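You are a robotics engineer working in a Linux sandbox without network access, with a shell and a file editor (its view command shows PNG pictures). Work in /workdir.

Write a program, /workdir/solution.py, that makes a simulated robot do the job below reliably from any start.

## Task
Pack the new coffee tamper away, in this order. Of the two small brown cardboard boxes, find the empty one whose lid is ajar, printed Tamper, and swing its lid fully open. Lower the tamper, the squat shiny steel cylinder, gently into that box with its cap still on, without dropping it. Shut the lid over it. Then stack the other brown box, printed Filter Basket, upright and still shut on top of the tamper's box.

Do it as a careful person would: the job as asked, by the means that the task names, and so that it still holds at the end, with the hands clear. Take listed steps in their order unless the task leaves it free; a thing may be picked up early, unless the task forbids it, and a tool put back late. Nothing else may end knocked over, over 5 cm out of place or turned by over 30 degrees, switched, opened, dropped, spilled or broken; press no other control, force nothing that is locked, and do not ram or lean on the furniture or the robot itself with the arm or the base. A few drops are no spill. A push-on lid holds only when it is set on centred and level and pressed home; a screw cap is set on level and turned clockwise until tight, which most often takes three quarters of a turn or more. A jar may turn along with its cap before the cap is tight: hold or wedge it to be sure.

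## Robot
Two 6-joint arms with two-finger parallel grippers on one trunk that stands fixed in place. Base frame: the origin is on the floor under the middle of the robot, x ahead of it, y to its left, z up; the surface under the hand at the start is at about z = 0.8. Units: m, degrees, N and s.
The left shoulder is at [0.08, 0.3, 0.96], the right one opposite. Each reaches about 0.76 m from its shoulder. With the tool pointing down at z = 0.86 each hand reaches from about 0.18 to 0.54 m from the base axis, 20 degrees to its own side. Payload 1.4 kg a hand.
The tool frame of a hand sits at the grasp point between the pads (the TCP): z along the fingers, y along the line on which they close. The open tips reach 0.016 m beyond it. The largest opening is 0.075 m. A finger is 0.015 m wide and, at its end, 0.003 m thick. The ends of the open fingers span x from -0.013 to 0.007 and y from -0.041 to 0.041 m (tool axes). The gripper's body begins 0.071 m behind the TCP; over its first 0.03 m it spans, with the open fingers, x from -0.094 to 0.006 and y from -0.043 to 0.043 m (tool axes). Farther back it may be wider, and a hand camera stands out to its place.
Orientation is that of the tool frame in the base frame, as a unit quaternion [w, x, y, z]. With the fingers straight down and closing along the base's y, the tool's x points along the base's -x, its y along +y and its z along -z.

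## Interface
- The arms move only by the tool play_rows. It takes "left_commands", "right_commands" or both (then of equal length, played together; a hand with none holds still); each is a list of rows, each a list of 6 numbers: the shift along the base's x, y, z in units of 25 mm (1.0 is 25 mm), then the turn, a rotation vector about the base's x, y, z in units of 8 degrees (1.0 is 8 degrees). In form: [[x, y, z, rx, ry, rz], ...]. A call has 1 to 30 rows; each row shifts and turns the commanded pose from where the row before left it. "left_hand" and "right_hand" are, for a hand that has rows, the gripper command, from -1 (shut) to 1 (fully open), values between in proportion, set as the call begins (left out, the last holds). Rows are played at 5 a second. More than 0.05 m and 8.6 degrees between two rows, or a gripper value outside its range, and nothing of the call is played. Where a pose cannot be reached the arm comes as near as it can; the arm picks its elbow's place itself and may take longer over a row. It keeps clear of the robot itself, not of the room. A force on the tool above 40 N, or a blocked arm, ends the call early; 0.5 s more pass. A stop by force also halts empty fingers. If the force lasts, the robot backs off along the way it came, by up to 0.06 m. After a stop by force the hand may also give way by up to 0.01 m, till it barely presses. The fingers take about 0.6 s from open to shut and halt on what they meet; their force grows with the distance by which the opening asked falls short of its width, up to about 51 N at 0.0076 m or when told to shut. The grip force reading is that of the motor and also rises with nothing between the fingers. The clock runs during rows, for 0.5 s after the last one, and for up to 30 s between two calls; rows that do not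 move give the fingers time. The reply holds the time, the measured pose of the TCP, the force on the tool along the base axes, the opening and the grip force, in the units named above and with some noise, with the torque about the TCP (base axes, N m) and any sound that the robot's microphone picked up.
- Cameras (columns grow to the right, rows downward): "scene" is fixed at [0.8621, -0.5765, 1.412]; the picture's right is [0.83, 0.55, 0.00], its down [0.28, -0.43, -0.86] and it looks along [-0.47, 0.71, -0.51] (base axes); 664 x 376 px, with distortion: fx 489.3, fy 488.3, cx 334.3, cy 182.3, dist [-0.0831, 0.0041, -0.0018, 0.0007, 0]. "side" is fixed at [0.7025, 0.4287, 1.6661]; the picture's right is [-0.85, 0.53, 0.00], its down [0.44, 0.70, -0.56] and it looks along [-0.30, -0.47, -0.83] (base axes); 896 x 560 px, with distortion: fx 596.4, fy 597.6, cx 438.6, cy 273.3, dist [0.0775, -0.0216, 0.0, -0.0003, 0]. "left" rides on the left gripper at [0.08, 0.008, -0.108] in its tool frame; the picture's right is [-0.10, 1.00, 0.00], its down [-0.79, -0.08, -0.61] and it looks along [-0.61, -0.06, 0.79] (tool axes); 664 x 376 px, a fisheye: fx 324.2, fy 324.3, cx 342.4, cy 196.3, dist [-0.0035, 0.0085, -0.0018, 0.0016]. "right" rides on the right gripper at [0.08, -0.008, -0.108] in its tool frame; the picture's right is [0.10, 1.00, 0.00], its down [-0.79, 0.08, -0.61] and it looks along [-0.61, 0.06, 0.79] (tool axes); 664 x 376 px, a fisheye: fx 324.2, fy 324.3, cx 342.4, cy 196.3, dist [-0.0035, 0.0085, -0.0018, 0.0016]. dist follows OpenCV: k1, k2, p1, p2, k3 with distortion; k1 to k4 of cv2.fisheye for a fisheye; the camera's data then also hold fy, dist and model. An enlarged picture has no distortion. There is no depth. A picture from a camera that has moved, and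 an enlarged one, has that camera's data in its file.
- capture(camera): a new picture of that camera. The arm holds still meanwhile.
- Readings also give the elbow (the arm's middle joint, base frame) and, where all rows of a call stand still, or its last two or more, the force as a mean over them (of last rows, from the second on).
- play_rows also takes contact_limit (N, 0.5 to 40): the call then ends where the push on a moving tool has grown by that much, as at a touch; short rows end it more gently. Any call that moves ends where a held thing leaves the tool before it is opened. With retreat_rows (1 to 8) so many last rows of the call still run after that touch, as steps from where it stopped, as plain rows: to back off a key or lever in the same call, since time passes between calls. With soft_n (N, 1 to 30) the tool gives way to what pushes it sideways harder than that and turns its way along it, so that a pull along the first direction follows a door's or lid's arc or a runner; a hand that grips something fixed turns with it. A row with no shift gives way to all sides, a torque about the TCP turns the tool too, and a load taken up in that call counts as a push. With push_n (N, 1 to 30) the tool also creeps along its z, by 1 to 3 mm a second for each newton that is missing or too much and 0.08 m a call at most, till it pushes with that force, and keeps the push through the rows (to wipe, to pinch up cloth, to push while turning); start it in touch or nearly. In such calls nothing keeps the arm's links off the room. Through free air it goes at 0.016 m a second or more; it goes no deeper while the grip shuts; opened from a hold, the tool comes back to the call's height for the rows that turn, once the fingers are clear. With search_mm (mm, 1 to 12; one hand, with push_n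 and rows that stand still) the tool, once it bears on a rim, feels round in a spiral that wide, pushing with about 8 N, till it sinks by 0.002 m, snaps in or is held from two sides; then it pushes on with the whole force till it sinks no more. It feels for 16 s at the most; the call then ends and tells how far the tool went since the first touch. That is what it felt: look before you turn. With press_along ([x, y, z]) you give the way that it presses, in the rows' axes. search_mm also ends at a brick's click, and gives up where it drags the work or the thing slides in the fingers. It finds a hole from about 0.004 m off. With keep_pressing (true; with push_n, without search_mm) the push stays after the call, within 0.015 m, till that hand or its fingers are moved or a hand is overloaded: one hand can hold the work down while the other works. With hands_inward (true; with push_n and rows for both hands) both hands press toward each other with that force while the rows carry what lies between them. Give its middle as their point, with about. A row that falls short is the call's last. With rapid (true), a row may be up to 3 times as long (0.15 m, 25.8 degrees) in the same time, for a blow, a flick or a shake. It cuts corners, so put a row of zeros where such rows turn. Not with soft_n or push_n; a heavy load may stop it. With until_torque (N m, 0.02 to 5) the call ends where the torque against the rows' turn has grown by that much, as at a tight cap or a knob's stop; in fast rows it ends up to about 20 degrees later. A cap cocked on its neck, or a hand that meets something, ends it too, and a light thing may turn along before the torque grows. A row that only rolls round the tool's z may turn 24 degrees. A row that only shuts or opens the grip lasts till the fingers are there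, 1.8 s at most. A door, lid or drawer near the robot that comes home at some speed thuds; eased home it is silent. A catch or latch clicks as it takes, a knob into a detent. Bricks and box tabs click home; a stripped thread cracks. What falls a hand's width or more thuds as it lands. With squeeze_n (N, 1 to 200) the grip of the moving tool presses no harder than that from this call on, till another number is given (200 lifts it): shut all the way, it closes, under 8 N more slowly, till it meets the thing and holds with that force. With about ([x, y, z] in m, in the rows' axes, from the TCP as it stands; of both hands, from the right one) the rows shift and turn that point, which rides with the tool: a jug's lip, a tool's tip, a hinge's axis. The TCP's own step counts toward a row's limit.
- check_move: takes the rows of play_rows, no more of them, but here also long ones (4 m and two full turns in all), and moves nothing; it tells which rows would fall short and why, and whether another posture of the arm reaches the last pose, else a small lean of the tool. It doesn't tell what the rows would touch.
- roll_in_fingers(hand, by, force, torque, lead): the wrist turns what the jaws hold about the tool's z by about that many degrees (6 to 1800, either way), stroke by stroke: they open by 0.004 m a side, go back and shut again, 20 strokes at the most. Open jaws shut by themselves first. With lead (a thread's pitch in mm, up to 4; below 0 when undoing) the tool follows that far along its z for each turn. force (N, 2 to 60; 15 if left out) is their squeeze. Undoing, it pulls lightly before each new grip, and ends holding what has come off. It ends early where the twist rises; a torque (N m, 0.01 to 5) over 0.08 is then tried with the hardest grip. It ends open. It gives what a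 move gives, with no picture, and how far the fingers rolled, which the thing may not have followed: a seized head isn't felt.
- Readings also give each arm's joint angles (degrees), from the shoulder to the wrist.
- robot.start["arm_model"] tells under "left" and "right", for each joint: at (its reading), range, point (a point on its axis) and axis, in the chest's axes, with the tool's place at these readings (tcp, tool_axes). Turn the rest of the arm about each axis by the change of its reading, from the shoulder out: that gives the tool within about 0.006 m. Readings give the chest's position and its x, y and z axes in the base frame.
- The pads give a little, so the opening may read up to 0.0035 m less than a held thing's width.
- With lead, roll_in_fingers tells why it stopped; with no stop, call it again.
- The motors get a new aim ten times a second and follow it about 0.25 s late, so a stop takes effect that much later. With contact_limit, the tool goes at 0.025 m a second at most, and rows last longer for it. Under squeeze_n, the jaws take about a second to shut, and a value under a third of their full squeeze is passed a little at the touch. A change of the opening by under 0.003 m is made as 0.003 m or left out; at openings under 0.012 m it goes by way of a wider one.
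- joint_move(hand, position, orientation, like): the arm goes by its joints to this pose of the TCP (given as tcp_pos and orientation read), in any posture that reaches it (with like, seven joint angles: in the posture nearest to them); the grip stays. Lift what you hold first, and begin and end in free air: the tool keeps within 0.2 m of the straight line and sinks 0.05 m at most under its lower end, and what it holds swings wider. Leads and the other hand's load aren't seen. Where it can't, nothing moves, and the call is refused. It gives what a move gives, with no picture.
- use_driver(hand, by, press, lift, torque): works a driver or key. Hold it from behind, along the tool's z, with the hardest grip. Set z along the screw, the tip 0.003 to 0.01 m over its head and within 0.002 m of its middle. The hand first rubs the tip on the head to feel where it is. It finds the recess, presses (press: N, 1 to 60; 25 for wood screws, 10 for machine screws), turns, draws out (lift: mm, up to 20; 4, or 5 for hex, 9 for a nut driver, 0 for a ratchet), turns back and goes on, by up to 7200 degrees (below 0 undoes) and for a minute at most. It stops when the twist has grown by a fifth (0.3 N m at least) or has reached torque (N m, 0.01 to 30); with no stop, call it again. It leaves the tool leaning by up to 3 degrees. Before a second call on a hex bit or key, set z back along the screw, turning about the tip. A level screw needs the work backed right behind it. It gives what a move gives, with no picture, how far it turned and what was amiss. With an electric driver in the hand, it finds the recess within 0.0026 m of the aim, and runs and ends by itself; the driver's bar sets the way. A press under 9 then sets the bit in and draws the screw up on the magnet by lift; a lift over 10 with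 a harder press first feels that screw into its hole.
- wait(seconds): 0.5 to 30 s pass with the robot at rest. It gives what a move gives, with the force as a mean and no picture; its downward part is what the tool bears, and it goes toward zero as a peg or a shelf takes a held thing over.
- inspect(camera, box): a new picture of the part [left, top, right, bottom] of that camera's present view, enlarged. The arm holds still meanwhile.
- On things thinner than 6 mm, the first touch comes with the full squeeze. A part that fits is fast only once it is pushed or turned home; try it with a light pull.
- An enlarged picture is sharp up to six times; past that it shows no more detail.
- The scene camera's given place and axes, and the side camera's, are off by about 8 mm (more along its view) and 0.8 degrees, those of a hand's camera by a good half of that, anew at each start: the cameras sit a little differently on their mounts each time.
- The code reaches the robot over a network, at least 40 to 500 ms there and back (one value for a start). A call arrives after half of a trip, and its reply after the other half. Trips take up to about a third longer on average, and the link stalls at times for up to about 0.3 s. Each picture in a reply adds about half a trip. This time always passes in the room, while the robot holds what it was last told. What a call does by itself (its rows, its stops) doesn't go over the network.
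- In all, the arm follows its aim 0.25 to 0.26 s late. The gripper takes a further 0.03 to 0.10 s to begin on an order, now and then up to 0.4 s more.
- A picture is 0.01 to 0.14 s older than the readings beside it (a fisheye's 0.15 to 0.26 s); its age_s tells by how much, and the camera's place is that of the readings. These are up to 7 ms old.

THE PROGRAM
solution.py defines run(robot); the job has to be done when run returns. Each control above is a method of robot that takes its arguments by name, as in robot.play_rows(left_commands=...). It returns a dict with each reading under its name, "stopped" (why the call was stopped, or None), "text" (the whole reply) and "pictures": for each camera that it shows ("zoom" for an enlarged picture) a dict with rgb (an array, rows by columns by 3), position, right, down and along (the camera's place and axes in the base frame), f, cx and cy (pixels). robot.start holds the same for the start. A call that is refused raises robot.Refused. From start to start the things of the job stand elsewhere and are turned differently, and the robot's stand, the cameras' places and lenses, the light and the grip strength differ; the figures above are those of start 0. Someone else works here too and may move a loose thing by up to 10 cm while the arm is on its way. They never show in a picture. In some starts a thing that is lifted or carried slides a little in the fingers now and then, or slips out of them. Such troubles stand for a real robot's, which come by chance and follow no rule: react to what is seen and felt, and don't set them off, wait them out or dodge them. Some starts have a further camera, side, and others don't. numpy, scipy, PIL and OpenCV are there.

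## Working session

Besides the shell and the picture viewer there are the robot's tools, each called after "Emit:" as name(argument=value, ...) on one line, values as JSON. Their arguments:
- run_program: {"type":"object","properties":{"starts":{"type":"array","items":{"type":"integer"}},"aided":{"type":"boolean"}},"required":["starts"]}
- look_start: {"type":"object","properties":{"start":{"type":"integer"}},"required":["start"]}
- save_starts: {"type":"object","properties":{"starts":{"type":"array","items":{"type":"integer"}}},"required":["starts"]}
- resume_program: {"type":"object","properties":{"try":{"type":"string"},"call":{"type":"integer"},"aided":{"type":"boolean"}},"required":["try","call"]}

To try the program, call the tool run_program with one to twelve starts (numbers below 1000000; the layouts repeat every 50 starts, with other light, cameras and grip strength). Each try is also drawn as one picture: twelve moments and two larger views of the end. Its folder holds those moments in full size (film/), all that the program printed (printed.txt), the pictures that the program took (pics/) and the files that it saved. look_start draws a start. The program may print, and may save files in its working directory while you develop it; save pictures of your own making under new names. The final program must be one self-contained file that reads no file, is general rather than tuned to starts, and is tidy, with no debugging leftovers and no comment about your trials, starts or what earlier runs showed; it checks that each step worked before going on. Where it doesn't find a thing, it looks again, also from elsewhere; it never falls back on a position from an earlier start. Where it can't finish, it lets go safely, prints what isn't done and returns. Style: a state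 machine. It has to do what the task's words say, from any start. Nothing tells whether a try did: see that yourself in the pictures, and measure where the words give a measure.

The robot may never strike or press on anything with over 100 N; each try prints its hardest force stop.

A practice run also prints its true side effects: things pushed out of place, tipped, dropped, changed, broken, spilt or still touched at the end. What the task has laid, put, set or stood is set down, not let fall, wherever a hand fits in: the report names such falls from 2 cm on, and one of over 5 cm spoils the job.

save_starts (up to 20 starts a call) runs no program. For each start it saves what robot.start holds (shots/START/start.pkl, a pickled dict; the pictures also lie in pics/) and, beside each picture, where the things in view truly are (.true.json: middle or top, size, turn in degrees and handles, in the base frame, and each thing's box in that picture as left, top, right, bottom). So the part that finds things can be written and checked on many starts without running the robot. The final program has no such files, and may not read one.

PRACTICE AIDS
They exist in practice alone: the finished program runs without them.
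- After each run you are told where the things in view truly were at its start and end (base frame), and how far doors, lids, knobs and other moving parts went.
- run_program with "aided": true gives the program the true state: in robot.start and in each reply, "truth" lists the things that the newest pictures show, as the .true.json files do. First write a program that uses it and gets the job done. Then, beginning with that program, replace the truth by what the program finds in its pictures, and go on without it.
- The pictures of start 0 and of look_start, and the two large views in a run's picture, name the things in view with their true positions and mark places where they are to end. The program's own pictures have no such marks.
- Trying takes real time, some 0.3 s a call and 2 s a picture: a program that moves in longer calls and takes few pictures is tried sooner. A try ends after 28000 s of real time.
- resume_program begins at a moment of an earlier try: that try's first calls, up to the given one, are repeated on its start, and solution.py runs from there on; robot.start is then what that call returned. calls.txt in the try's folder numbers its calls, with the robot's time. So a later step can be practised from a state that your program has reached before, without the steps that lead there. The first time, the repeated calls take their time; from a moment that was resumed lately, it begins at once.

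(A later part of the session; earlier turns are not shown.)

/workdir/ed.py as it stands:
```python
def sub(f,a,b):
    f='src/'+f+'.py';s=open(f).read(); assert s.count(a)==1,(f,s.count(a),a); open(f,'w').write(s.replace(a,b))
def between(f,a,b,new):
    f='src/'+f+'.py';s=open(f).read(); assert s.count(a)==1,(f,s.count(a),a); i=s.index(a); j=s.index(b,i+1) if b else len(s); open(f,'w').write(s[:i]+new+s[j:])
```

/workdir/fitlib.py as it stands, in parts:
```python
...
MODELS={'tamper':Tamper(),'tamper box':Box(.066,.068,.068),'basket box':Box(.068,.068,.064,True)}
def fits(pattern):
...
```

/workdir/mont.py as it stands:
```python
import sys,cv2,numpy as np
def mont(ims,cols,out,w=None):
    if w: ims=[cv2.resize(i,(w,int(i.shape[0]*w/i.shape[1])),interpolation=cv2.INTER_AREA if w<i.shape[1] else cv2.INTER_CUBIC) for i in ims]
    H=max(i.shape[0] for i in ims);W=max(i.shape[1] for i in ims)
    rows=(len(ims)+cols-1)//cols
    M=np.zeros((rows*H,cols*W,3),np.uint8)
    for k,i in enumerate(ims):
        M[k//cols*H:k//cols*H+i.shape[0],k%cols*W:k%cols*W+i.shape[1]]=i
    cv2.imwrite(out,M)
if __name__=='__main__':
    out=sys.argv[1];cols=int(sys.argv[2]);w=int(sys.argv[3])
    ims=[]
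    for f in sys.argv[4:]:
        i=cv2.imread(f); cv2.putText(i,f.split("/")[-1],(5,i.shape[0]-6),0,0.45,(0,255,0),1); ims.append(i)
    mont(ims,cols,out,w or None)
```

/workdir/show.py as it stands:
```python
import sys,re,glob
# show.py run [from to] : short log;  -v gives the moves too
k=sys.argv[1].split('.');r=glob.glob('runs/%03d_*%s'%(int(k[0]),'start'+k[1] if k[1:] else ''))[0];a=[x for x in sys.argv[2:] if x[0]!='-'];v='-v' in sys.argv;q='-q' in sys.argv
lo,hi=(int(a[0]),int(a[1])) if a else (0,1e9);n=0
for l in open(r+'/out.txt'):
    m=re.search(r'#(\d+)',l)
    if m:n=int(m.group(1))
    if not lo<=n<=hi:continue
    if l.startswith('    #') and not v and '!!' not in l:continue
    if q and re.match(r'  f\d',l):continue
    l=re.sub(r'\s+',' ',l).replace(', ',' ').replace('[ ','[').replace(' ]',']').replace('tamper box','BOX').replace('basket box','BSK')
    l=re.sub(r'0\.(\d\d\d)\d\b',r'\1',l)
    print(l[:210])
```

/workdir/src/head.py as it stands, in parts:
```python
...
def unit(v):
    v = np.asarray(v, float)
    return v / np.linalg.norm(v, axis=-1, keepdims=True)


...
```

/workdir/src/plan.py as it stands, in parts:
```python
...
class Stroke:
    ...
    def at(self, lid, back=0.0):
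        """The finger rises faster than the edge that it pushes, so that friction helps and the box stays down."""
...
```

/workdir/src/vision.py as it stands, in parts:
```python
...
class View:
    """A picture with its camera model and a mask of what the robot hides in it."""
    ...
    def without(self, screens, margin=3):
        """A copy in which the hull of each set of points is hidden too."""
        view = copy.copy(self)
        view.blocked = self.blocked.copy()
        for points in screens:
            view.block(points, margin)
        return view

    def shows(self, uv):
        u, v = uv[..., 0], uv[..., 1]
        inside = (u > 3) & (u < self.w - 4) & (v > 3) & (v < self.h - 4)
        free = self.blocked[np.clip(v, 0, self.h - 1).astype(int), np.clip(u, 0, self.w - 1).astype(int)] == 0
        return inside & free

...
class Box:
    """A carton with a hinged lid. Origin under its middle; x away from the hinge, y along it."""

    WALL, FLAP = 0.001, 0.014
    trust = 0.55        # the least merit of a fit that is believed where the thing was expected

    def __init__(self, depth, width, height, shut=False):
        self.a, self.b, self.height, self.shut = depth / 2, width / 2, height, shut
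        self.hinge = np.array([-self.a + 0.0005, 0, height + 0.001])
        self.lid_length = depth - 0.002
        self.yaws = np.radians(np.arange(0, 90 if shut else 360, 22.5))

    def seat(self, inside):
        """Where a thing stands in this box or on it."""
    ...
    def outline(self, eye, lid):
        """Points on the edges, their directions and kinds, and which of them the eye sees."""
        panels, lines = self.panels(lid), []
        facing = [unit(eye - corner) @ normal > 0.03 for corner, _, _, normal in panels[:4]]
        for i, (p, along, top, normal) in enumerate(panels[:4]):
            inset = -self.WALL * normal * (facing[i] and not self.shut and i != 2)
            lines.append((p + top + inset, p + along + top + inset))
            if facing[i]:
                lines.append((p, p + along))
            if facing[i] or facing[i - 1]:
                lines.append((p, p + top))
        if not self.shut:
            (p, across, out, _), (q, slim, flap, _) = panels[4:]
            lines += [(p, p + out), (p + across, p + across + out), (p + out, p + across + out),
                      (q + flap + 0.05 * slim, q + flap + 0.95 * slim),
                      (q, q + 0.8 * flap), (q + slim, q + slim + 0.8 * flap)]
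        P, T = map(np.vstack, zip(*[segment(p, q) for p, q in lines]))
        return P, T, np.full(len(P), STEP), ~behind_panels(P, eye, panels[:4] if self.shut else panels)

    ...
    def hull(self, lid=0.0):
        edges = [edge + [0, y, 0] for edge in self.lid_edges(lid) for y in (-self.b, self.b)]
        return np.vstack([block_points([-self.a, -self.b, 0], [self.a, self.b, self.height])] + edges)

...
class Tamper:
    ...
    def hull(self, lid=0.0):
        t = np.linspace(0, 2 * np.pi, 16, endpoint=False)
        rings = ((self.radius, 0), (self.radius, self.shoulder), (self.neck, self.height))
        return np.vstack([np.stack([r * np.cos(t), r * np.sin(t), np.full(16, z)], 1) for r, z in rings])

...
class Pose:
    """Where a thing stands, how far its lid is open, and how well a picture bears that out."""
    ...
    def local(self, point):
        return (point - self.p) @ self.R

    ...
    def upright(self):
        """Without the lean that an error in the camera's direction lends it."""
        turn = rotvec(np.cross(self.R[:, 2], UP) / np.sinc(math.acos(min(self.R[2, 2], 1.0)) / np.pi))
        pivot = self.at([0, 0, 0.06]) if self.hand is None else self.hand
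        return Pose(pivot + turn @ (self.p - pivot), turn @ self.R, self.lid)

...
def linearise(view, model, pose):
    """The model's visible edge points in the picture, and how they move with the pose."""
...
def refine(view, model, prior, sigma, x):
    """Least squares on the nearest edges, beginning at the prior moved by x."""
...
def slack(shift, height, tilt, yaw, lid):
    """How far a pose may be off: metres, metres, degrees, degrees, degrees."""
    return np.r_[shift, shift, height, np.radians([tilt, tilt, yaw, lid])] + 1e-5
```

```bash
cd /workdir && cat > t_rim.py <<'E'
import pickle,sys,glob,numpy as np,re
for r in sorted(glob.glob('runs/0*')):
    if int(r[5:8])<int(sys.argv[1]): continue
    try: log,start=pickle.load(open(r+'/log.pkl','rb'))
    except: continue
    T={};prev=None;out=[]
    for i,(name,kw,st,pics) in enumerate(log,1):
        for t in st.get('truth',[]): T[t['name']]=t
        if 'tamper cap' not in T or name!='play_rows': continue
        b=T['tamper box'];a=np.radians(b['yaw']+90);d=np.array(T['tamper cap']['centre'])-b['centre']
        loc=np.array([d[0]*np.cos(a)+d[1]*np.sin(a),-d[0]*np.sin(a)+d[1]*np.cos(a),d[2]-0.013-0.034])*1000
        if prev is not None and abs(prev[:2]).max()<12 and prev[2]>0.9 and loc[2]<=0.9 and abs(loc[:2]).max()<15: out.append('#%d %s>%s t%d'%(i,prev.round().astype(int).tolist(),loc.round().astype(int).tolist(),b['tilt']))
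        prev=loc
    print(r[5:],' ; '.join(out).replace(', ',' '))
print(T['tamper box'],T['tamper cap'])
E
python3 t_rim.py 18; R=runs/020_start8; python3 show.py 20.8 78 89 | cut -c1-150; python3 mont.py v/a.png 4 300 $R/fit_030.jpg $R/fit_032.jpg $R/fit_034.jpg $R/fit_036.jpg
```

```text
018_start0 #84 [-2 2 1]>[-2 1 -10] t0
018_start1 #76 [0 3 16]>[-1 7 0] t0 ; #90 [-1 2 7]>[-1 -2 -3] t0
018_start11 
018_start2 #94 [1 -1 9]>[-3 1 -6] t1
018_start45 #108 [-2 -3 2]>[-4 -1 -1] t1
019_start11 
019_start13 #90 [5 -1 3]>[9 -1 -6] t9 ; #130 [2 1 3]>[8 0 -4] t6 ; #153 [2 0 3]>[1 1 -7] t0
019_start3 #113 [-1 4 1]>[3 5 -1] t0 ; #140 [1 2 3]>[5 2 -2] t3 ; #161 [2 5 1]>[4 5 -1] t1 ; #183 [6 2 2]>[9 2 -3] t4
019_start4 #100 [0 -2 6]>[0 3 -7] t0
019_start45 #93 [-1 2 2]>[-2 -1 -6] t0 ; #120 [0 0 4]>[-2 -2 -6] t0 ; #141 [-1 1 4]>[-2 -3 -6] t0 ; #171 [-2 1 4]>[-2 -2 -5] t0 ; #194 [-1 0 3]>[-2 -2 -5] t0
019_start5 #97 [0 0 7]>[2 -2 -1] t0
019_start6 #86 [-1 -1 1]>[0 -1 -9] t0
019_start7 #80 [-2 2 3]>[-2 2 0] t0
020_start10 #91 [-1 -1 1]>[-1 1 -9] t0
020_start11 #116 [-1 2 3]>[0 1 -6] t0
020_start12 #101 [0 0 6]>[-2 -1 -3] t0
020_start13 #119 [-3 -4 6]>[-3 -1 0] t90
020_start3 #89 [0 1 4]>[4 1 -2] t2 ; #109 [1 0 2]>[1 2 -7] t0
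020_start45 #106 [0 0 1]>[1 -1 -7] t0
020_start5 #97 [1 1 6]>[1 0 -2] t0
020_start6 #115 [-2 -2 5]>[-1 -2 0] t0
020_start8 #92 [3 1 1]>[4 2 0] t0 ; #114 [-1 1 6]>[2 1 0] t0
020_start9 #86 [0 -2 6]>[0 0 -3] t0
{'name': 'tamper box', 'centre': [0.509, -0.205, 0.834], 'size': [0.068, 0.066, 0.068], 'yaw': 7.0, 'tilt': 0, 'foot_top_z': [0.8, 0.867]} {'name': 'tamper cap', 'centre': [0.51, -0.204, 0.815], 'size': [0.058, 0.057, 0.026], 'yaw': -74.0, 'tilt': 180, 'foot_top_z': [0.802, 0.828]}
 f28 #78 fit tamper [430.7 3.9 808.9] yaw 7.2 tilt [-2.2 -1.8] lid 0.0 m0.74 s0.74 l0.50 v0.83 ERR [-2. 12.7 8.5] y0.0 l0.0 
== LOWER_IN #78 
 f29 #80 fit tamper [597. -188.1 899.7] yaw 21.7 tilt [-3.7 -0.7] lid 0.0 m0.51 s0.51 l0.50 v0.93 ERR [10.4 4. 33.] y0.0 l0.0 
 f30 #80 fit BOX [544.3 -161. 807.1] yaw 13.8 tilt [-4.3 0.] lid 151.4 m0.78 s0.78 l0.82 v0.73 ERR [8.1 1. 11.7] y2.8 l1.4 
 f31 #85 fit tamper [552.4 -157.5 896.1] yaw 26.9 tilt [-8.9 -1.1] lid 0.0 m0.63 s0.63 l0.50 v0.83 ERR [0.6 4.2 10.8] y0.0 l0.0 
 f32 #85 fit BOX [541.8 -152.7 804.2] yaw 14.1 tilt [-3.7 -0.7] lid 151.5 m0.76 s0.76 l0.61 v0.45 ERR [7.4 7.2 4.2] y3.1 l1.5 
 f33 #89 fit tamper [535. -154.6 879.6] yaw 26.7 tilt [-4. -0.2] lid 0.0 m0.65 s0.65 l0.50 v0.83 ERR [2.2 6.2 8.3] y0.0 l0.0 
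 f34 #89 fit BOX [540.2 -149.9 801.5] yaw 14.1 tilt [-3.8 -0.7] lid 151.1 m0.71 s0.71 l0.62 v0.53 ERR [6.4 10.2 1.] y3.1 l1.1 
```

View /workdir/v/a.png

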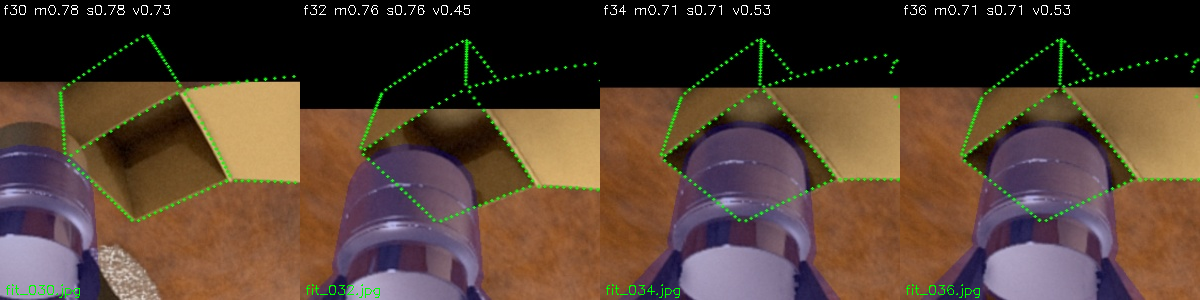

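```bash
cd /workdir && cat fitlib.py; python3 show.py 20.8 78 89 -v | grep '#[0-9]* t' | cut -c1-150
```

```text
import pickle,glob,sys,os,json
for f in('head','vision','arm'):exec(open(f'src/{f}.py').read())
MODELS={'tamper':Tamper(),'tamper box':Box(.066,.068,.068),'basket box':Box(.068,.068,.064,True)}
def fits(pattern):
    for r in sorted(glob.glob(pattern)):
        if not os.path.exists(r+'/fits.pkl'):continue
        log,st=pickle.load(open(r+'/log.pkl','rb'));F=pickle.load(open(r+'/fits.pkl','rb'))
        files=sorted(glob.glob(r+'/pics/*.png'))
        meta={}
        for f in files:
            j=json.load(open(f[:-4]+'.json'));meta.setdefault(tuple(np.round(j['position'],4))+(round(j['f'],1),),[]).append(f)
        for i,f in enumerate(F):
            name,k,s,pics=log[f['n']-1]
            if not pics:continue
            c,pic=list(pics.items())[-1] if name!='play_rows' else (None,None)
            if pic is None:continue
            fs=meta.get(tuple(np.round(pic['position'],4))+(round(pic['f'],1),))
            if not fs:continue
            fn=min(fs,key=lambda x:abs(int(os.path.basename(x)[:3])-f['n']))
            v=View(dict(pic,rgb=cv2.imread(fn)[:,:,::-1].copy()));v.p,v.R=f['cam']
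            if v.blocked.shape!=f['shape']:continue
            v.blocked=np.unpackbits(f['blocked'])[:np.prod(f['shape'])].reshape(f['shape'])
            p=Pose(f['p'],f['R'],f['lid']);p.merit=f['merit']
            yield r[5:],i,f,c,v,p
 #79 t130 r n28 [599 -191 971] lag [-10.4 -0.7 -13.9] F [-35.8 -4.7 -14.9] op 048 50.9 | B[524 -162 834]/0 L150.0 [581 -193 907]/179 
 #81 t134 r n9 [0.527 -164 939] lag [12.4 1.7 32.3] F [9.6 2.0 -1.6] op 048 51.1 | B[524 -162 834]/0 L150.0 [542 -165 922]/178 
 #82 t137 r n8 [539 -164 958] lag [-0.2 1.4 4.8] F [5.7 1.5 -4.7] op 048 51.1 | B[524 -162 834]/0 L150.0 [541 -164 919]/176 
 #83 t138 r n3 [539 -163 960] lag [0.1 -0. 2.] F [1.2 -0.1 -6.2] op 048 50.4 | B[524 -162 834]/0 L150.0 [541 -163 921]/176 
 #84 t139 r n3 [539 -0.163 964] lag [-0.3 -0.1 -1.6] F [3.4 0.9 -5.2] op 048 50.8 | B[524 -162 834]/0 L150.0 [541 -163 924]/176 
 #86 t142 r n7 [528 -158 954] lag [0.9 -0.7 -5.7] F [-7.6 -1.7 -6.3] op 048 51.0 | B[524 -162 834]/0 L150.0 [529 -161 917]/179 
 #87 t143 r n3 [527 -158 0.95] lag [0.8 -0.4 0.1] F [-5.3 -1.9 -6.9] op 048 50.5 | B[524 -162 834]/0 L150.0 [528 -161 912]/179 
 #88 t144 r n3 [528 -0.159 949] lag [-0.7 -0.2 0.8] F [-6.1 -0.8 -6.8] op 048 50.9 | B[524 -162 834]/0 L150.0 [528 -161 911]/179 
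```

```bash
cd /workdir && python3 - <<'E'
import pickle,numpy as np
log,start=pickle.load(open('runs/020_start8/log.pkl','rb'))
print(start['arm_model']['right']['range'])
for n in (77,79,80,81,82,86):
    s=log[n-1][2];print(n,s['t'],s['right_joint angles'],s['right_tcp_pos'],s['right_ft_force'],s['right_ft_torque'],[t['centre'] for t in s['truth'] if t['name']=='coffee tamper'])
print(log[78][2]['text'][:400])
p=np.array(log[77][2]['right_tcp_pos']); rows=np.array(log[78][1]['right_commands'])
print(((p+np.cumsum(rows[:,:3],0)*0.025)*1000).round().astype(int)[-12:].tolist())
E
```

```text
[[-148.0, 173.0], [-88.0, 118.0], [0.0, 0.0], [2.0, 175.0], [-88.0, 88.0], [2.0, 178.0], [-118.0, 118.0]]
77 123.1 [39.6, 31.7, 0.0, 88.5, 32.8, 90.3, -0.8] [0.4236, -0.0015, 0.8789] [2.3, 2.2, -0.3] [-0.02, -0.01, 0.01] [[0.43, -0.011, 0.84]]
79 129.8 [9.3, 57.0, 0.0, 23.5, 73.5, 73.1, -42.7] [0.5995, -0.1914, 0.9718] [-35.8, -4.7, -14.9] [0.09, -0.48, -0.09] [[0.581, -0.193, 0.907]]
80 129.8 [9.3, 57.0, 0.0, 23.5, 73.5, 73.1, -42.7] [0.5995, -0.1914, 0.9718] [-35.8, -4.7, -14.9] [0.09, -0.48, -0.09] [[0.582, -0.193, 0.907]]
81 134.3 [14.4, 37.7, 0.0, 64.0, 58.3, 74.9, -42.8] [0.527, -0.1645, 0.9392] [9.6, 2.0, -1.6] [0.04, 0.1, -0.01] [[0.542, -0.165, 0.922]]
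82 136.6 [13.9, 34.2, 0.0, 66.9, 52.8, 74.1, -43.3] [0.5396, -0.1642, 0.9587] [5.7, 1.5, -4.7] [0.0, 0.01, 0.0] [[0.541, -0.164, 0.919]]
86 141.6 [14.5, 35.7, 0.0, 64.4, 57.3, 73.1, -42.5] [0.5284, -0.1582, 0.9549] [-7.6, -1.7, -6.3] [-0.07, -0.1, -0.02] [[0.529, -0.161, 0.917]]
t: 129.8
left_tcp_pos: [0.2671, 0.3222, 0.992]
left_orientation: [0.219, -0.049, 0.975, 0.009]
left_ft_force: [1.4, -0.2, 1.5]
left_ft_torque: [-0.03, -0.06, -0.04]
left_opening: 0.075
left_finger_force: 0.0
left_joint angles: [-6.4, -28.1, 0.0, 123.9, 59.0, 89.5, -0.6]
left_elbow: [-0.044, 0.2879, 1.193]
right_tcp_pos: [0.5995, -0.1914, 0.9718]
right_orientation: [0.254, -0.452, 0.852, 0.073]
rig
[[541, -91, 974], [549, -105, 975], [556, -119, 979], [563, -134, 976], [568, -149, 976], [572, -164, 973], [573, -179, 984], [571, -191, 991], [571, -196, 991], [578, -194, 975], [582, -194, 967], [582, -194, 967]]
```

```bash
cd /workdir && cat > t_d.py <<'E'
from fitlib import *
def ov(v,m,p,S=2.2):
    im=(255*(v.rgb[:,:,::-1]/255.)**0.6).astype(np.uint8);im=cv2.resize(im,None,fx=S,fy=S,interpolation=cv2.INTER_CUBIC)
    uv,n,k,J=linearise(v,m,p)
    for u,sh in zip(uv,v.shows(uv)):cv2.circle(im,tuple((((np.clip(u,-999,999)+.5)*S-.5)*4).round().astype(int)),4,(0,255,0) if sh else (0,0,255),-1,cv2.LINE_AA,2)
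    return im
if __name__=='__main__':
  for r,i,f,c,v,p in fits('runs/020_start8'):
    if i==33: tp=p
    if i==34:
        m=MODELS['tamper box'];v=v.without([tp.at(MODELS['tamper'].hull())])
        ims=[ov(v,m,p)[:420,350:1100]]
        ray=unit(p.at([0,0,.068])-v.p)
        for d in (-.012,-.008,-.004,0,.004):
            q=refine(v,m,Pose(p.p+d*ray,p.R,p.lid),slack(.003,0.0001,2,2,2),np.zeros(7));print(d,q.p.round(4),round(q.support,3),np.degrees(q.R[:2,2]).round(1),np.degrees([q.yaw,q.lid]).round(1))
            if d==-.008:ims.append(ov(v,m,q)[:420,350:1100])
        cv2.imwrite('v/a.png',np.hstack(ims));break
E
python3 t_d.py
```

```text
-0.012 [ 0.5369 -0.1608  0.8105] 0.623 [-4.2  3.5] [ 14.4 152.7]
-0.008 [ 0.5345 -0.1551  0.8073] 0.606 [-2.3  0.5] [ 15.6 154.2]
-0.004 [ 0.5402 -0.15    0.8045] 0.561 [-4.4 -1.7] [ 14.6 151.2]
0 [ 0.5404 -0.1497  0.8015] 0.713 [-3.9 -0.9] [ 14.1 150.9]
0.004 [ 0.5413 -0.1492  0.7986] 0.576 [-4.  -0.1] [ 13.3 150.5]
```

View /workdir/v/a.png

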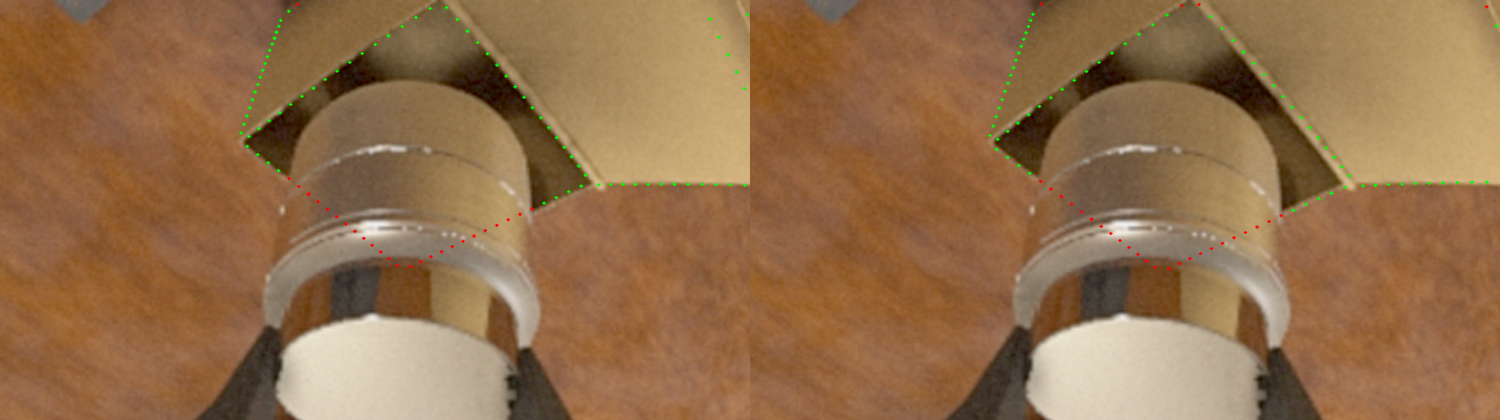

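```bash
cd /workdir && python3 - <<'E'
from ed import *
sub('vision','''            inset = -self.WALL * normal * (facing[i] and not self.shut and i != 2)
''','''            inset = -self.RIM[i == 2][int(facing[i])] * normal * (not self.shut)
''')
sub('vision','''    WALL, FLAP = 0.001, 0.014
''','''    WALL, FLAP = 0.001, 0.014
    RIM = ((0.0, 0.001), (0.0, 0.0))      # how far in the rim shows on a (plain, hinge) wall that faces (away, the eye)
''')
E
cat > t_rel.py <<'E'
from fitlib import *
import pickle,os
if not os.path.exists('v/rel.pkl'):
    D=[];tp=None
    for pat in ('runs/018*','runs/019*','runs/020*','runs/021*'):
      for r,i,f,c,v,p in fits(pat):
        T=f['truth']
        if f['name']=='tamper':tp=(r,f['n'],p)
        elif f['name']=='tamper box' and tp and tp[:2]==(r,f['n']) and v.fisheye and 'tamper cap' in T and T['tamper box']['tilt']==0 and T['tamper box lid']['now']>149:
            d=np.array(T['tamper cap']['centre'])-T['tamper box']['centre']
            if abs(d[:2]).max()<0.02 and d[2]>0.04:
                D.append((r,i,v.rgb,{k:x for k,x in v.__dict__.items() if k in('p','R','f','c','k','h','w','fisheye','hand')},np.packbits(v.blocked),tp[2].__dict__,p.__dict__,d))
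    pickle.dump(D,open('v/rel.pkl','wb'))
D=pickle.load(open('v/rel.pkl','rb'))
def load(d):
    v=View.__new__(View);v.__dict__.update(d[3],rgb=d[2],hand=None);v.blocked=np.unpackbits(d[4])[:v.h*v.w].reshape(v.h,v.w)
    return v,Pose(d[5]['p'],d[5]['R']),Pose(d[6]['p'],d[6]['R'],d[6]['lid'])
def rel(t,b,d):
    e=b.upright().R@(b.local(t.at([0,0,.013]))-[0,0,.034])-d
    return (e@b.upright().R)*1000
if __name__=='__main__':
    V=[load(d) for d in D];print(len(V))
    V=[(v.without([t.at(MODELS['tamper'].hull())]),t,b) for v,t,b in V]
    for v,t,b in V:v.features
    m=MODELS['tamper box']
    for rim in eval(sys.argv[1]):
        Box.RIM=np.array(rim).reshape(2,2).tolist();Box.RIM=(np.array(Box.RIM)/1000).tolist();E=[];S=[]
        for (v,t,b),d in zip(V,D):
            q=b
            for _ in range(2):q=refine(v,m,q,slack(.003,.003,1,1,1),np.zeros(7))
            E.append(rel(t,q,d[7]));S.append(q.support)
        E=np.array(E);print(rim,'sup %.3f'%np.mean(S),'mean',E.mean(0).round(1),'sd',E.std(0).round(2),'max',abs(E).max(0).round(1))
E
python3 t_rel.py "[(0,1,0,0),(0,1,1,1),(.5,1,1,1),(1,1,1,1),(.5,1,1,1.5),(.5,1,.5,1.5),(.5,1,1,2),(.5,.5,.5,.5),(.7,1,1.5,1.5)]"
```

```text
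84
(0, 1, 0, 0) sup 0.762 mean [-0.  -0.2  0.8] sd [1.22 0.93 1.67] max [5.  3.5 7.3]
(0, 1, 1, 1) sup 0.756 mean [ 0.4 -0.2  0.7] sd [1.13 0.94 1.7 ] max [3.8 3.4 7.2]
(0.5, 1, 1, 1) sup 0.740 mean [ 0.3 -0.2  0.5] sd [1.12 0.92 1.71] max [3.7 3.3 6.9]
(1, 1, 1, 1) sup 0.732 mean [ 0.1 -0.2  0.4] sd [1.19 0.92 1.76] max [3.8 3.2 7.2]
(0.5, 1, 1, 1.5) sup 0.725 mean [-0.2 -0.2  0.5] sd [1.19 0.91 1.75] max [3.4 3.4 7.1]
(0.5, 1, 0.5, 1.5) sup 0.726 mean [-0.2 -0.2  0.5] sd [1.19 0.91 1.73] max [3.4 3.4 7.1]
(0.5, 1, 1, 2) sup 0.736 mean [-0.2 -0.2  0.6] sd [1.16 0.95 1.79] max [5.  3.7 8. ]
(0.5, 0.5, 0.5, 0.5) sup 0.763 mean [ 0.4 -0.3  0.5] sd [1.14 1.13 1.66] max [4.2 3.9 7.2]
(0.7, 1, 1.5, 1.5) sup 0.725 mean [-0.2 -0.2  0.5] sd [1.21 0.95 1.86] max [3.6 3.5 7.4]
```

```bash
cd /workdir && python3 show.py 20.8 50 135 | grep ' f[0-9]' | cut -c1-135; tail -1 runs/020_start8/out.txt; cat > t_rel2.py <<'E'
from t_rel import *
last=None
for d in D:
    v,t,b=load(d);e=rel(t,b,d[7])
    if d[0]!=last:print('\n'+d[0],end=' ');last=d[0]
    print('%d:%s'%(d[1],e.round().astype(int).tolist()),end=' ')
E
python3 t_rel2.py | sed 's/, / /g' | cut -c1-200
```

```text
 f20 #51 fit tamper [652.3 64. 823.6] yaw -0.1 tilt [-2.7 -0.2] lid 0.0 m0.76 s0.76 l0.50 v0.81 ERR [-2. 5.8 18.2] y-0.0 l0.0 
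 f21 #54 fit tamper [430.2 1.8 826.6] yaw 7.4 tilt [-0.1 0.7] lid 0.0 m0.64 s0.64 l0.50 v0.82 ERR [-0.9 11.7 18.6] y0.0 l0.0 
 f22 #61 fit tamper [436.4 5.4 821.3] yaw 7.2 tilt [-4.1 -1.8] lid 0.0 m0.66 s0.66 l0.50 v0.86 ERR [-2.3 12.7 14.6] y0.0 l0.0 
 f23 #63 fit tamper [433.5 7.8 809.8] yaw 7.2 tilt [-1.7 -1.6] lid 0.0 m0.66 s0.66 l0.50 v1.00 ERR [-1.4 14.3 7.8] y0.0 l0.0 
 f24 #65 fit tamper [432.7 2.7 807.5] yaw 7.2 tilt [-2.3 -1.2] lid 0.0 m0.73 s0.73 l0.50 v1.00 ERR [-0.9 11.8 7.2] y0.0 l0.0 
 f25 #68 fit tamper [432.9 2.5 808.2] yaw 7.2 tilt [-2.2 -1.5] lid 0.0 m0.72 s0.72 l0.50 v1.00 ERR [-0.5 11.2 7.7] y0.0 l0.0 
 f26 #73 fit tamper [431.1 3.3 808.5] yaw 7.2 tilt [-2.7 -1.7] lid 0.0 m0.74 s0.74 l0.50 v1.00 ERR [-2.2 12.2 8.1] y0.0 l0.0 
 f27 #76 fit tamper [430.7 4.2 808.7] yaw 7.2 tilt [-2.6 -1.9] lid 0.0 m0.74 s0.74 l0.50 v1.00 ERR [-2.5 12.9 8.3] y0.0 l0.0 
 f28 #78 fit tamper [430.7 3.9 808.9] yaw 7.2 tilt [-2.2 -1.8] lid 0.0 m0.74 s0.74 l0.50 v0.83 ERR [-2. 12.7 8.5] y0.0 l0.0 
 f29 #80 fit tamper [597. -188.1 899.7] yaw 21.7 tilt [-3.7 -0.7] lid 0.0 m0.51 s0.51 l0.50 v0.93 ERR [10.4 4. 33.] y0.0 l0.0 
 f30 #80 fit BOX [544.3 -161. 807.1] yaw 13.8 tilt [-4.3 0.] lid 151.4 m0.78 s0.78 l0.82 v0.73 ERR [8.1 1. 11.7] y2.8 l1.4 
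 f31 #85 fit tamper [552.4 -157.5 896.1] yaw 26.9 tilt [-8.9 -1.1] lid 0.0 m0.63 s0.63 l0.50 v0.83 ERR [0.6 4.2 10.8] y0.0 l0.0 
 f32 #85 fit BOX [541.8 -152.7 804.2] yaw 14.1 tilt [-3.7 -0.7] lid 151.5 m0.76 s0.76 l0.61 v0.45 ERR [7.4 7.2 4.2] y3.1 l1.5 
 f33 #89 fit tamper [535. -154.6 879.6] yaw 26.7 tilt [-4. -0.2] lid 0.0 m0.65 s0.65 l0.50 v0.83 ERR [2.2 6.2 8.3] y0.0 l0.0 
 f34 #89 fit BOX [540.2 -149.9 801.5] yaw 14.1 tilt [-3.8 -0.7] lid 151.1 m0.71 s0.71 l0.62 v0.53 ERR [6.4 10.2 1.] y3.1 l1.1 
 f35 #93 fit tamper [534.1 -151.9 876.5] yaw 26.9 tilt [-3.6 -0.2] lid 0.0 m0.64 s0.64 l0.50 v0.83 ERR [1.8 6.8 8.3] y0.0 l0.0 
 f36 #93 fit BOX [539.9 -149.2 801.7] yaw 14.2 tilt [-3.8 -0.8] lid 151.0 m0.71 s0.71 l0.61 v0.53 ERR [6.2 10.7 1.1] y3.2 l1.0 
 f37 #98 fit tamper [535.8 -418.9 912.7] yaw -3.5 tilt [-2.4 1.5] lid 0.0 m0.78 s0.78 l0.50 v0.83 ERR [4.7 -5.1 8.5] y-0.0 l0.0 
 f38 #100 rec BOX [518. -158.8 799.2] yaw 11.2 tilt [0.3 -0.] lid 151.6 m0.79 s0.83 l0.87 v0.90 ERR [-5.7 3.2 -0.8] y0.2 l1.6 
 f39 #101 rec BSK [515.3 290.3 803.] yaw 29.3 tilt [-0.1 -0.4] lid 0.0 m0.70 s0.75 l0.50 v1.00 ERR [-3.8 5.9 3.] y0.3 l0.0 
 f40 #104 fit tamper [600.3 -196.5 894.1] yaw 23.8 tilt [-5.2 -2.] lid 0.0 m0.73 s0.73 l0.50 v0.83 ERR [10.9 6.1 13.4] y0.0 l0.0 
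 f41 #104 fit BOX [544.9 -159.3 810.8] yaw 14.2 tilt [-4.5 0.] lid 152.1 m0.73 s0.73 l0.68 v0.80 ERR [9.1 2.8 15.] y3.2 l2.1 
 f42 #108 fit tamper [538.7 -160. 896.] yaw 27.4 tilt [-5.2 0.8] lid 0.0 m0.64 s0.64 l0.50 v0.83 ERR [1.3 6.9 8.6] y0.0 l0.0 
 f43 #108 fit BOX [537.4 -153.3 807.8] yaw 14.5 tilt [-3.7 -0.7] lid 152.5 m0.78 s0.78 l0.78 v0.50 ERR [3.2 6.7 7.5] y3.5 l2.5 
 f44 #113 fit tamper [530.7 -153.9 884.] yaw 27.3 tilt [-3.1 -1.1] lid 0.0 m0.64 s0.64 l0.50 v0.83 ERR [3. 5.8 8.8] y0.0 l0.0 
 f45 #113 fit BOX [536.5 -153.5 808.6] yaw 14.5 tilt [-3.4 -0.4] lid 152.9 m0.78 s0.78 l0.79 v0.51 ERR [3.9 7.6 8.1] y3.5 l2.9 
 f46 #126 fit BOX [532.7 -153.6 808.1] yaw 14.6 tilt [-4. -1.1] lid 152.2 m0.72 s0.72 l0.70 v0.91 ERR [2.3 6.7 7.4] y3.6 l2.2 
 f47 #128 fit BOX [536.6 -155.2 808.9] yaw 14.2 tilt [-4.5 -0.6] lid 152.2 m0.71 s0.71 l0.65 v0.90 ERR [2.2 5.4 7.2] y3.2 l2.2 
 f48 #128 fit tamper [533.1 -156.9 812.] yaw 14.2 tilt [-4.4 -1.] lid 0.0 m0.81 s0.81 l0.50 v0.43 ERR [1.3 2.9 8.6] y0.0 l0.0 
 f49 #131 fit BOX [531.6 -142.2 817.] yaw 14.9 tilt [-0.9 -0.3] lid 157.0 m0.72 s0.72 l0.66 v1.00 ERR [4.7 18.8 14.7] y3.9 l7.0 
 f50 #133 fit BOX [529.4 -142.4 816.7] yaw 14.9 tilt [-2.2 -0.4] lid 151.6 m0.77 s0.77 l0.79 v1.00 ERR [-1.5 18.3 11.4] y3.9 l1.6 
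cpu 31 mounts [[-4.8, 1.3, 14.7, 0.2, 1.7, 4.1], [1.6, 2.2, 1.6, -3.4, -1.2, -0.7]]

018_start0 29:[1 -1 1] 31:[0 -1 1] 
018_start1 28:[1 -1 1] 30:[1 -1 1] 32:[2 0 1] 
018_start2 35:[-1 1 0] 37:[-1 1 0] 
018_start45 37:[0 0 0] 39:[-1 0 -1] 
019_start13 29:[-1 0 0] 31:[-1 0 0] 33:[0 0 1] 40:[0 2 -1] 42:[0 -1 0] 44:[0 -1 1] 46:[0 -1 1] 48:[0 -1 0] 55:[1 0 0] 57:[0 -1 0] 
019_start3 42:[1 0 -1] 44:[1 -1 0] 51:[0 0 0] 53:[0 0 0] 55:[0 -1 -1] 62:[-1 -1 0] 64:[-1 -1 0] 71:[0 1 0] 73:[0 1 0] 
019_start4 31:[1 1 0] 33:[1 0 -1] 35:[1 0 -1] 
019_start45 29:[-1 0 0] 31:[-1 -1 0] 33:[-1 0 0] 40:[0 -1 -1] 42:[0 0 -1] 44:[0 0 -1] 46:[0 -1 -1] 53:[0 0 -1] 55:[-1 0 0] 62:[0 -1 -1] 64:[0 0 0] 66:[1 -1 0] 73:[0 1 0] 75:[0 0 0] 
019_start5 33:[0 1 1] 35:[-1 1 0] 37:[-1 0 0] 
019_start6 30:[1 0 2] 32:[2 1 2] 
019_start7 33:[2 -1 3] 35:[3 -2 4] 
020_start10 28:[1 0 2] 30:[1 0 2] 32:[1 0 2] 34:[1 0 2] 
020_start11 29:[0 0 0] 31:[0 -1 0] 33:[0 0 1] 40:[0 0 -1] 42:[0 -1 0] 
020_start12 37:[0 0 2] 39:[0 0 0] 
020_start3 30:[-1 -1 -1] 32:[0 -1 0] 34:[0 -1 0] 41:[1 0 0] 43:[0 0 0] 
020_start45 38:[0 0 0] 40:[0 0 0] 
020_start5 32:[1 -1 0] 34:[-1 -1 1] 
020_start6 31:[1 0 2] 33:[1 2 2] 35:[2 1 3] 37:[1 1 3] 
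020_start8 32:[-4 -2 7] 34:[-5 -3 7] 36:[-5 -4 7] 43:[0 0 1] 45:[0 -1 2] 
020_start9 27:[0 2 2] 29:[0 2 2] 31:[0 2 1] 
```

```bash
cd /workdir; ls; wc -l src/*.py; cat mk.sh; cat src/head.py
```

```text
blk.py
blk2.py
col.py
col2.py
det.py
devlib.py
e1.py
e2.py
e3.py
e4.py
ed.py
fitlib.py
fric.py
mk.sh
mont.py
off.py
old
pics
runs
sag.py
shots
show.py
solution.py
src
st.py
start0
t_b.py
t_cl.py
t_clut.py
t_d.py
t_false.py
t_far.py
t_obj.py
t_open.py
t_plan.py
t_r.py
t_rel.py
t_rel2.py
t_rim.py
t_ring.py
t_s2.py
t_srch.py
t_st.py
t_st2.py
tab.py
v
  314 src/arm.py
   89 src/dev.py
   46 src/head.py
  515 src/job.py
  346 src/plan.py
  527 src/vision.py
 1837 total
cat src/head.py src/vision.py src/arm.py src/plan.py src/job.py > solution.py
[ "$1" = final ] || cat src/dev.py >> solution.py
python3 -c "import ast;ast.parse(open('solution.py').read())"
import copy
import itertools
import math
from enum import Enum, auto
from functools import cached_property, lru_cache, partial

import cv2
import numpy as np
from scipy.spatial import ConvexHull
from scipy.spatial.transform import Rotation as Rot

TABLE_Z = 0.80
UP = np.array([0.0, 0.0, 1.0])
CELL = 0.005
GRID = np.stack(np.meshgrid(np.arange(0.15, 0.95, CELL), np.arange(-0.6, 0.6, CELL), TABLE_Z, indexing="ij"), -1)[:, :, 0]
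WORK_AREA = (abs(GRID[..., 0] - 0.56) < 0.32) & (abs(GRID[..., 1]) < 0.46)


def unit(v):
    v = np.asarray(v, float)
    return v / np.linalg.norm(v, axis=-1, keepdims=True)


def rotvec(v):
    return cv2.Rodrigues(np.asarray(v, float))[0]


def about_z(angle):
    return rotvec(angle * UP)


def wrap(angle, period=2 * np.pi):
    return (angle + period / 2) % period - period / 2


def turn_between(R0, R1):
    return Rot.from_matrix(R1 @ R0.T).as_rotvec()


def block_points(low, high, count=3):
    return np.stack(np.meshgrid(*np.linspace(low, high, count).T), -1).reshape(-1, 3)


def disc(radius):
    return cv2.getStructuringElement(cv2.MORPH_ELLIPSE, (2 * radius + 1, 2 * radius + 1))
```

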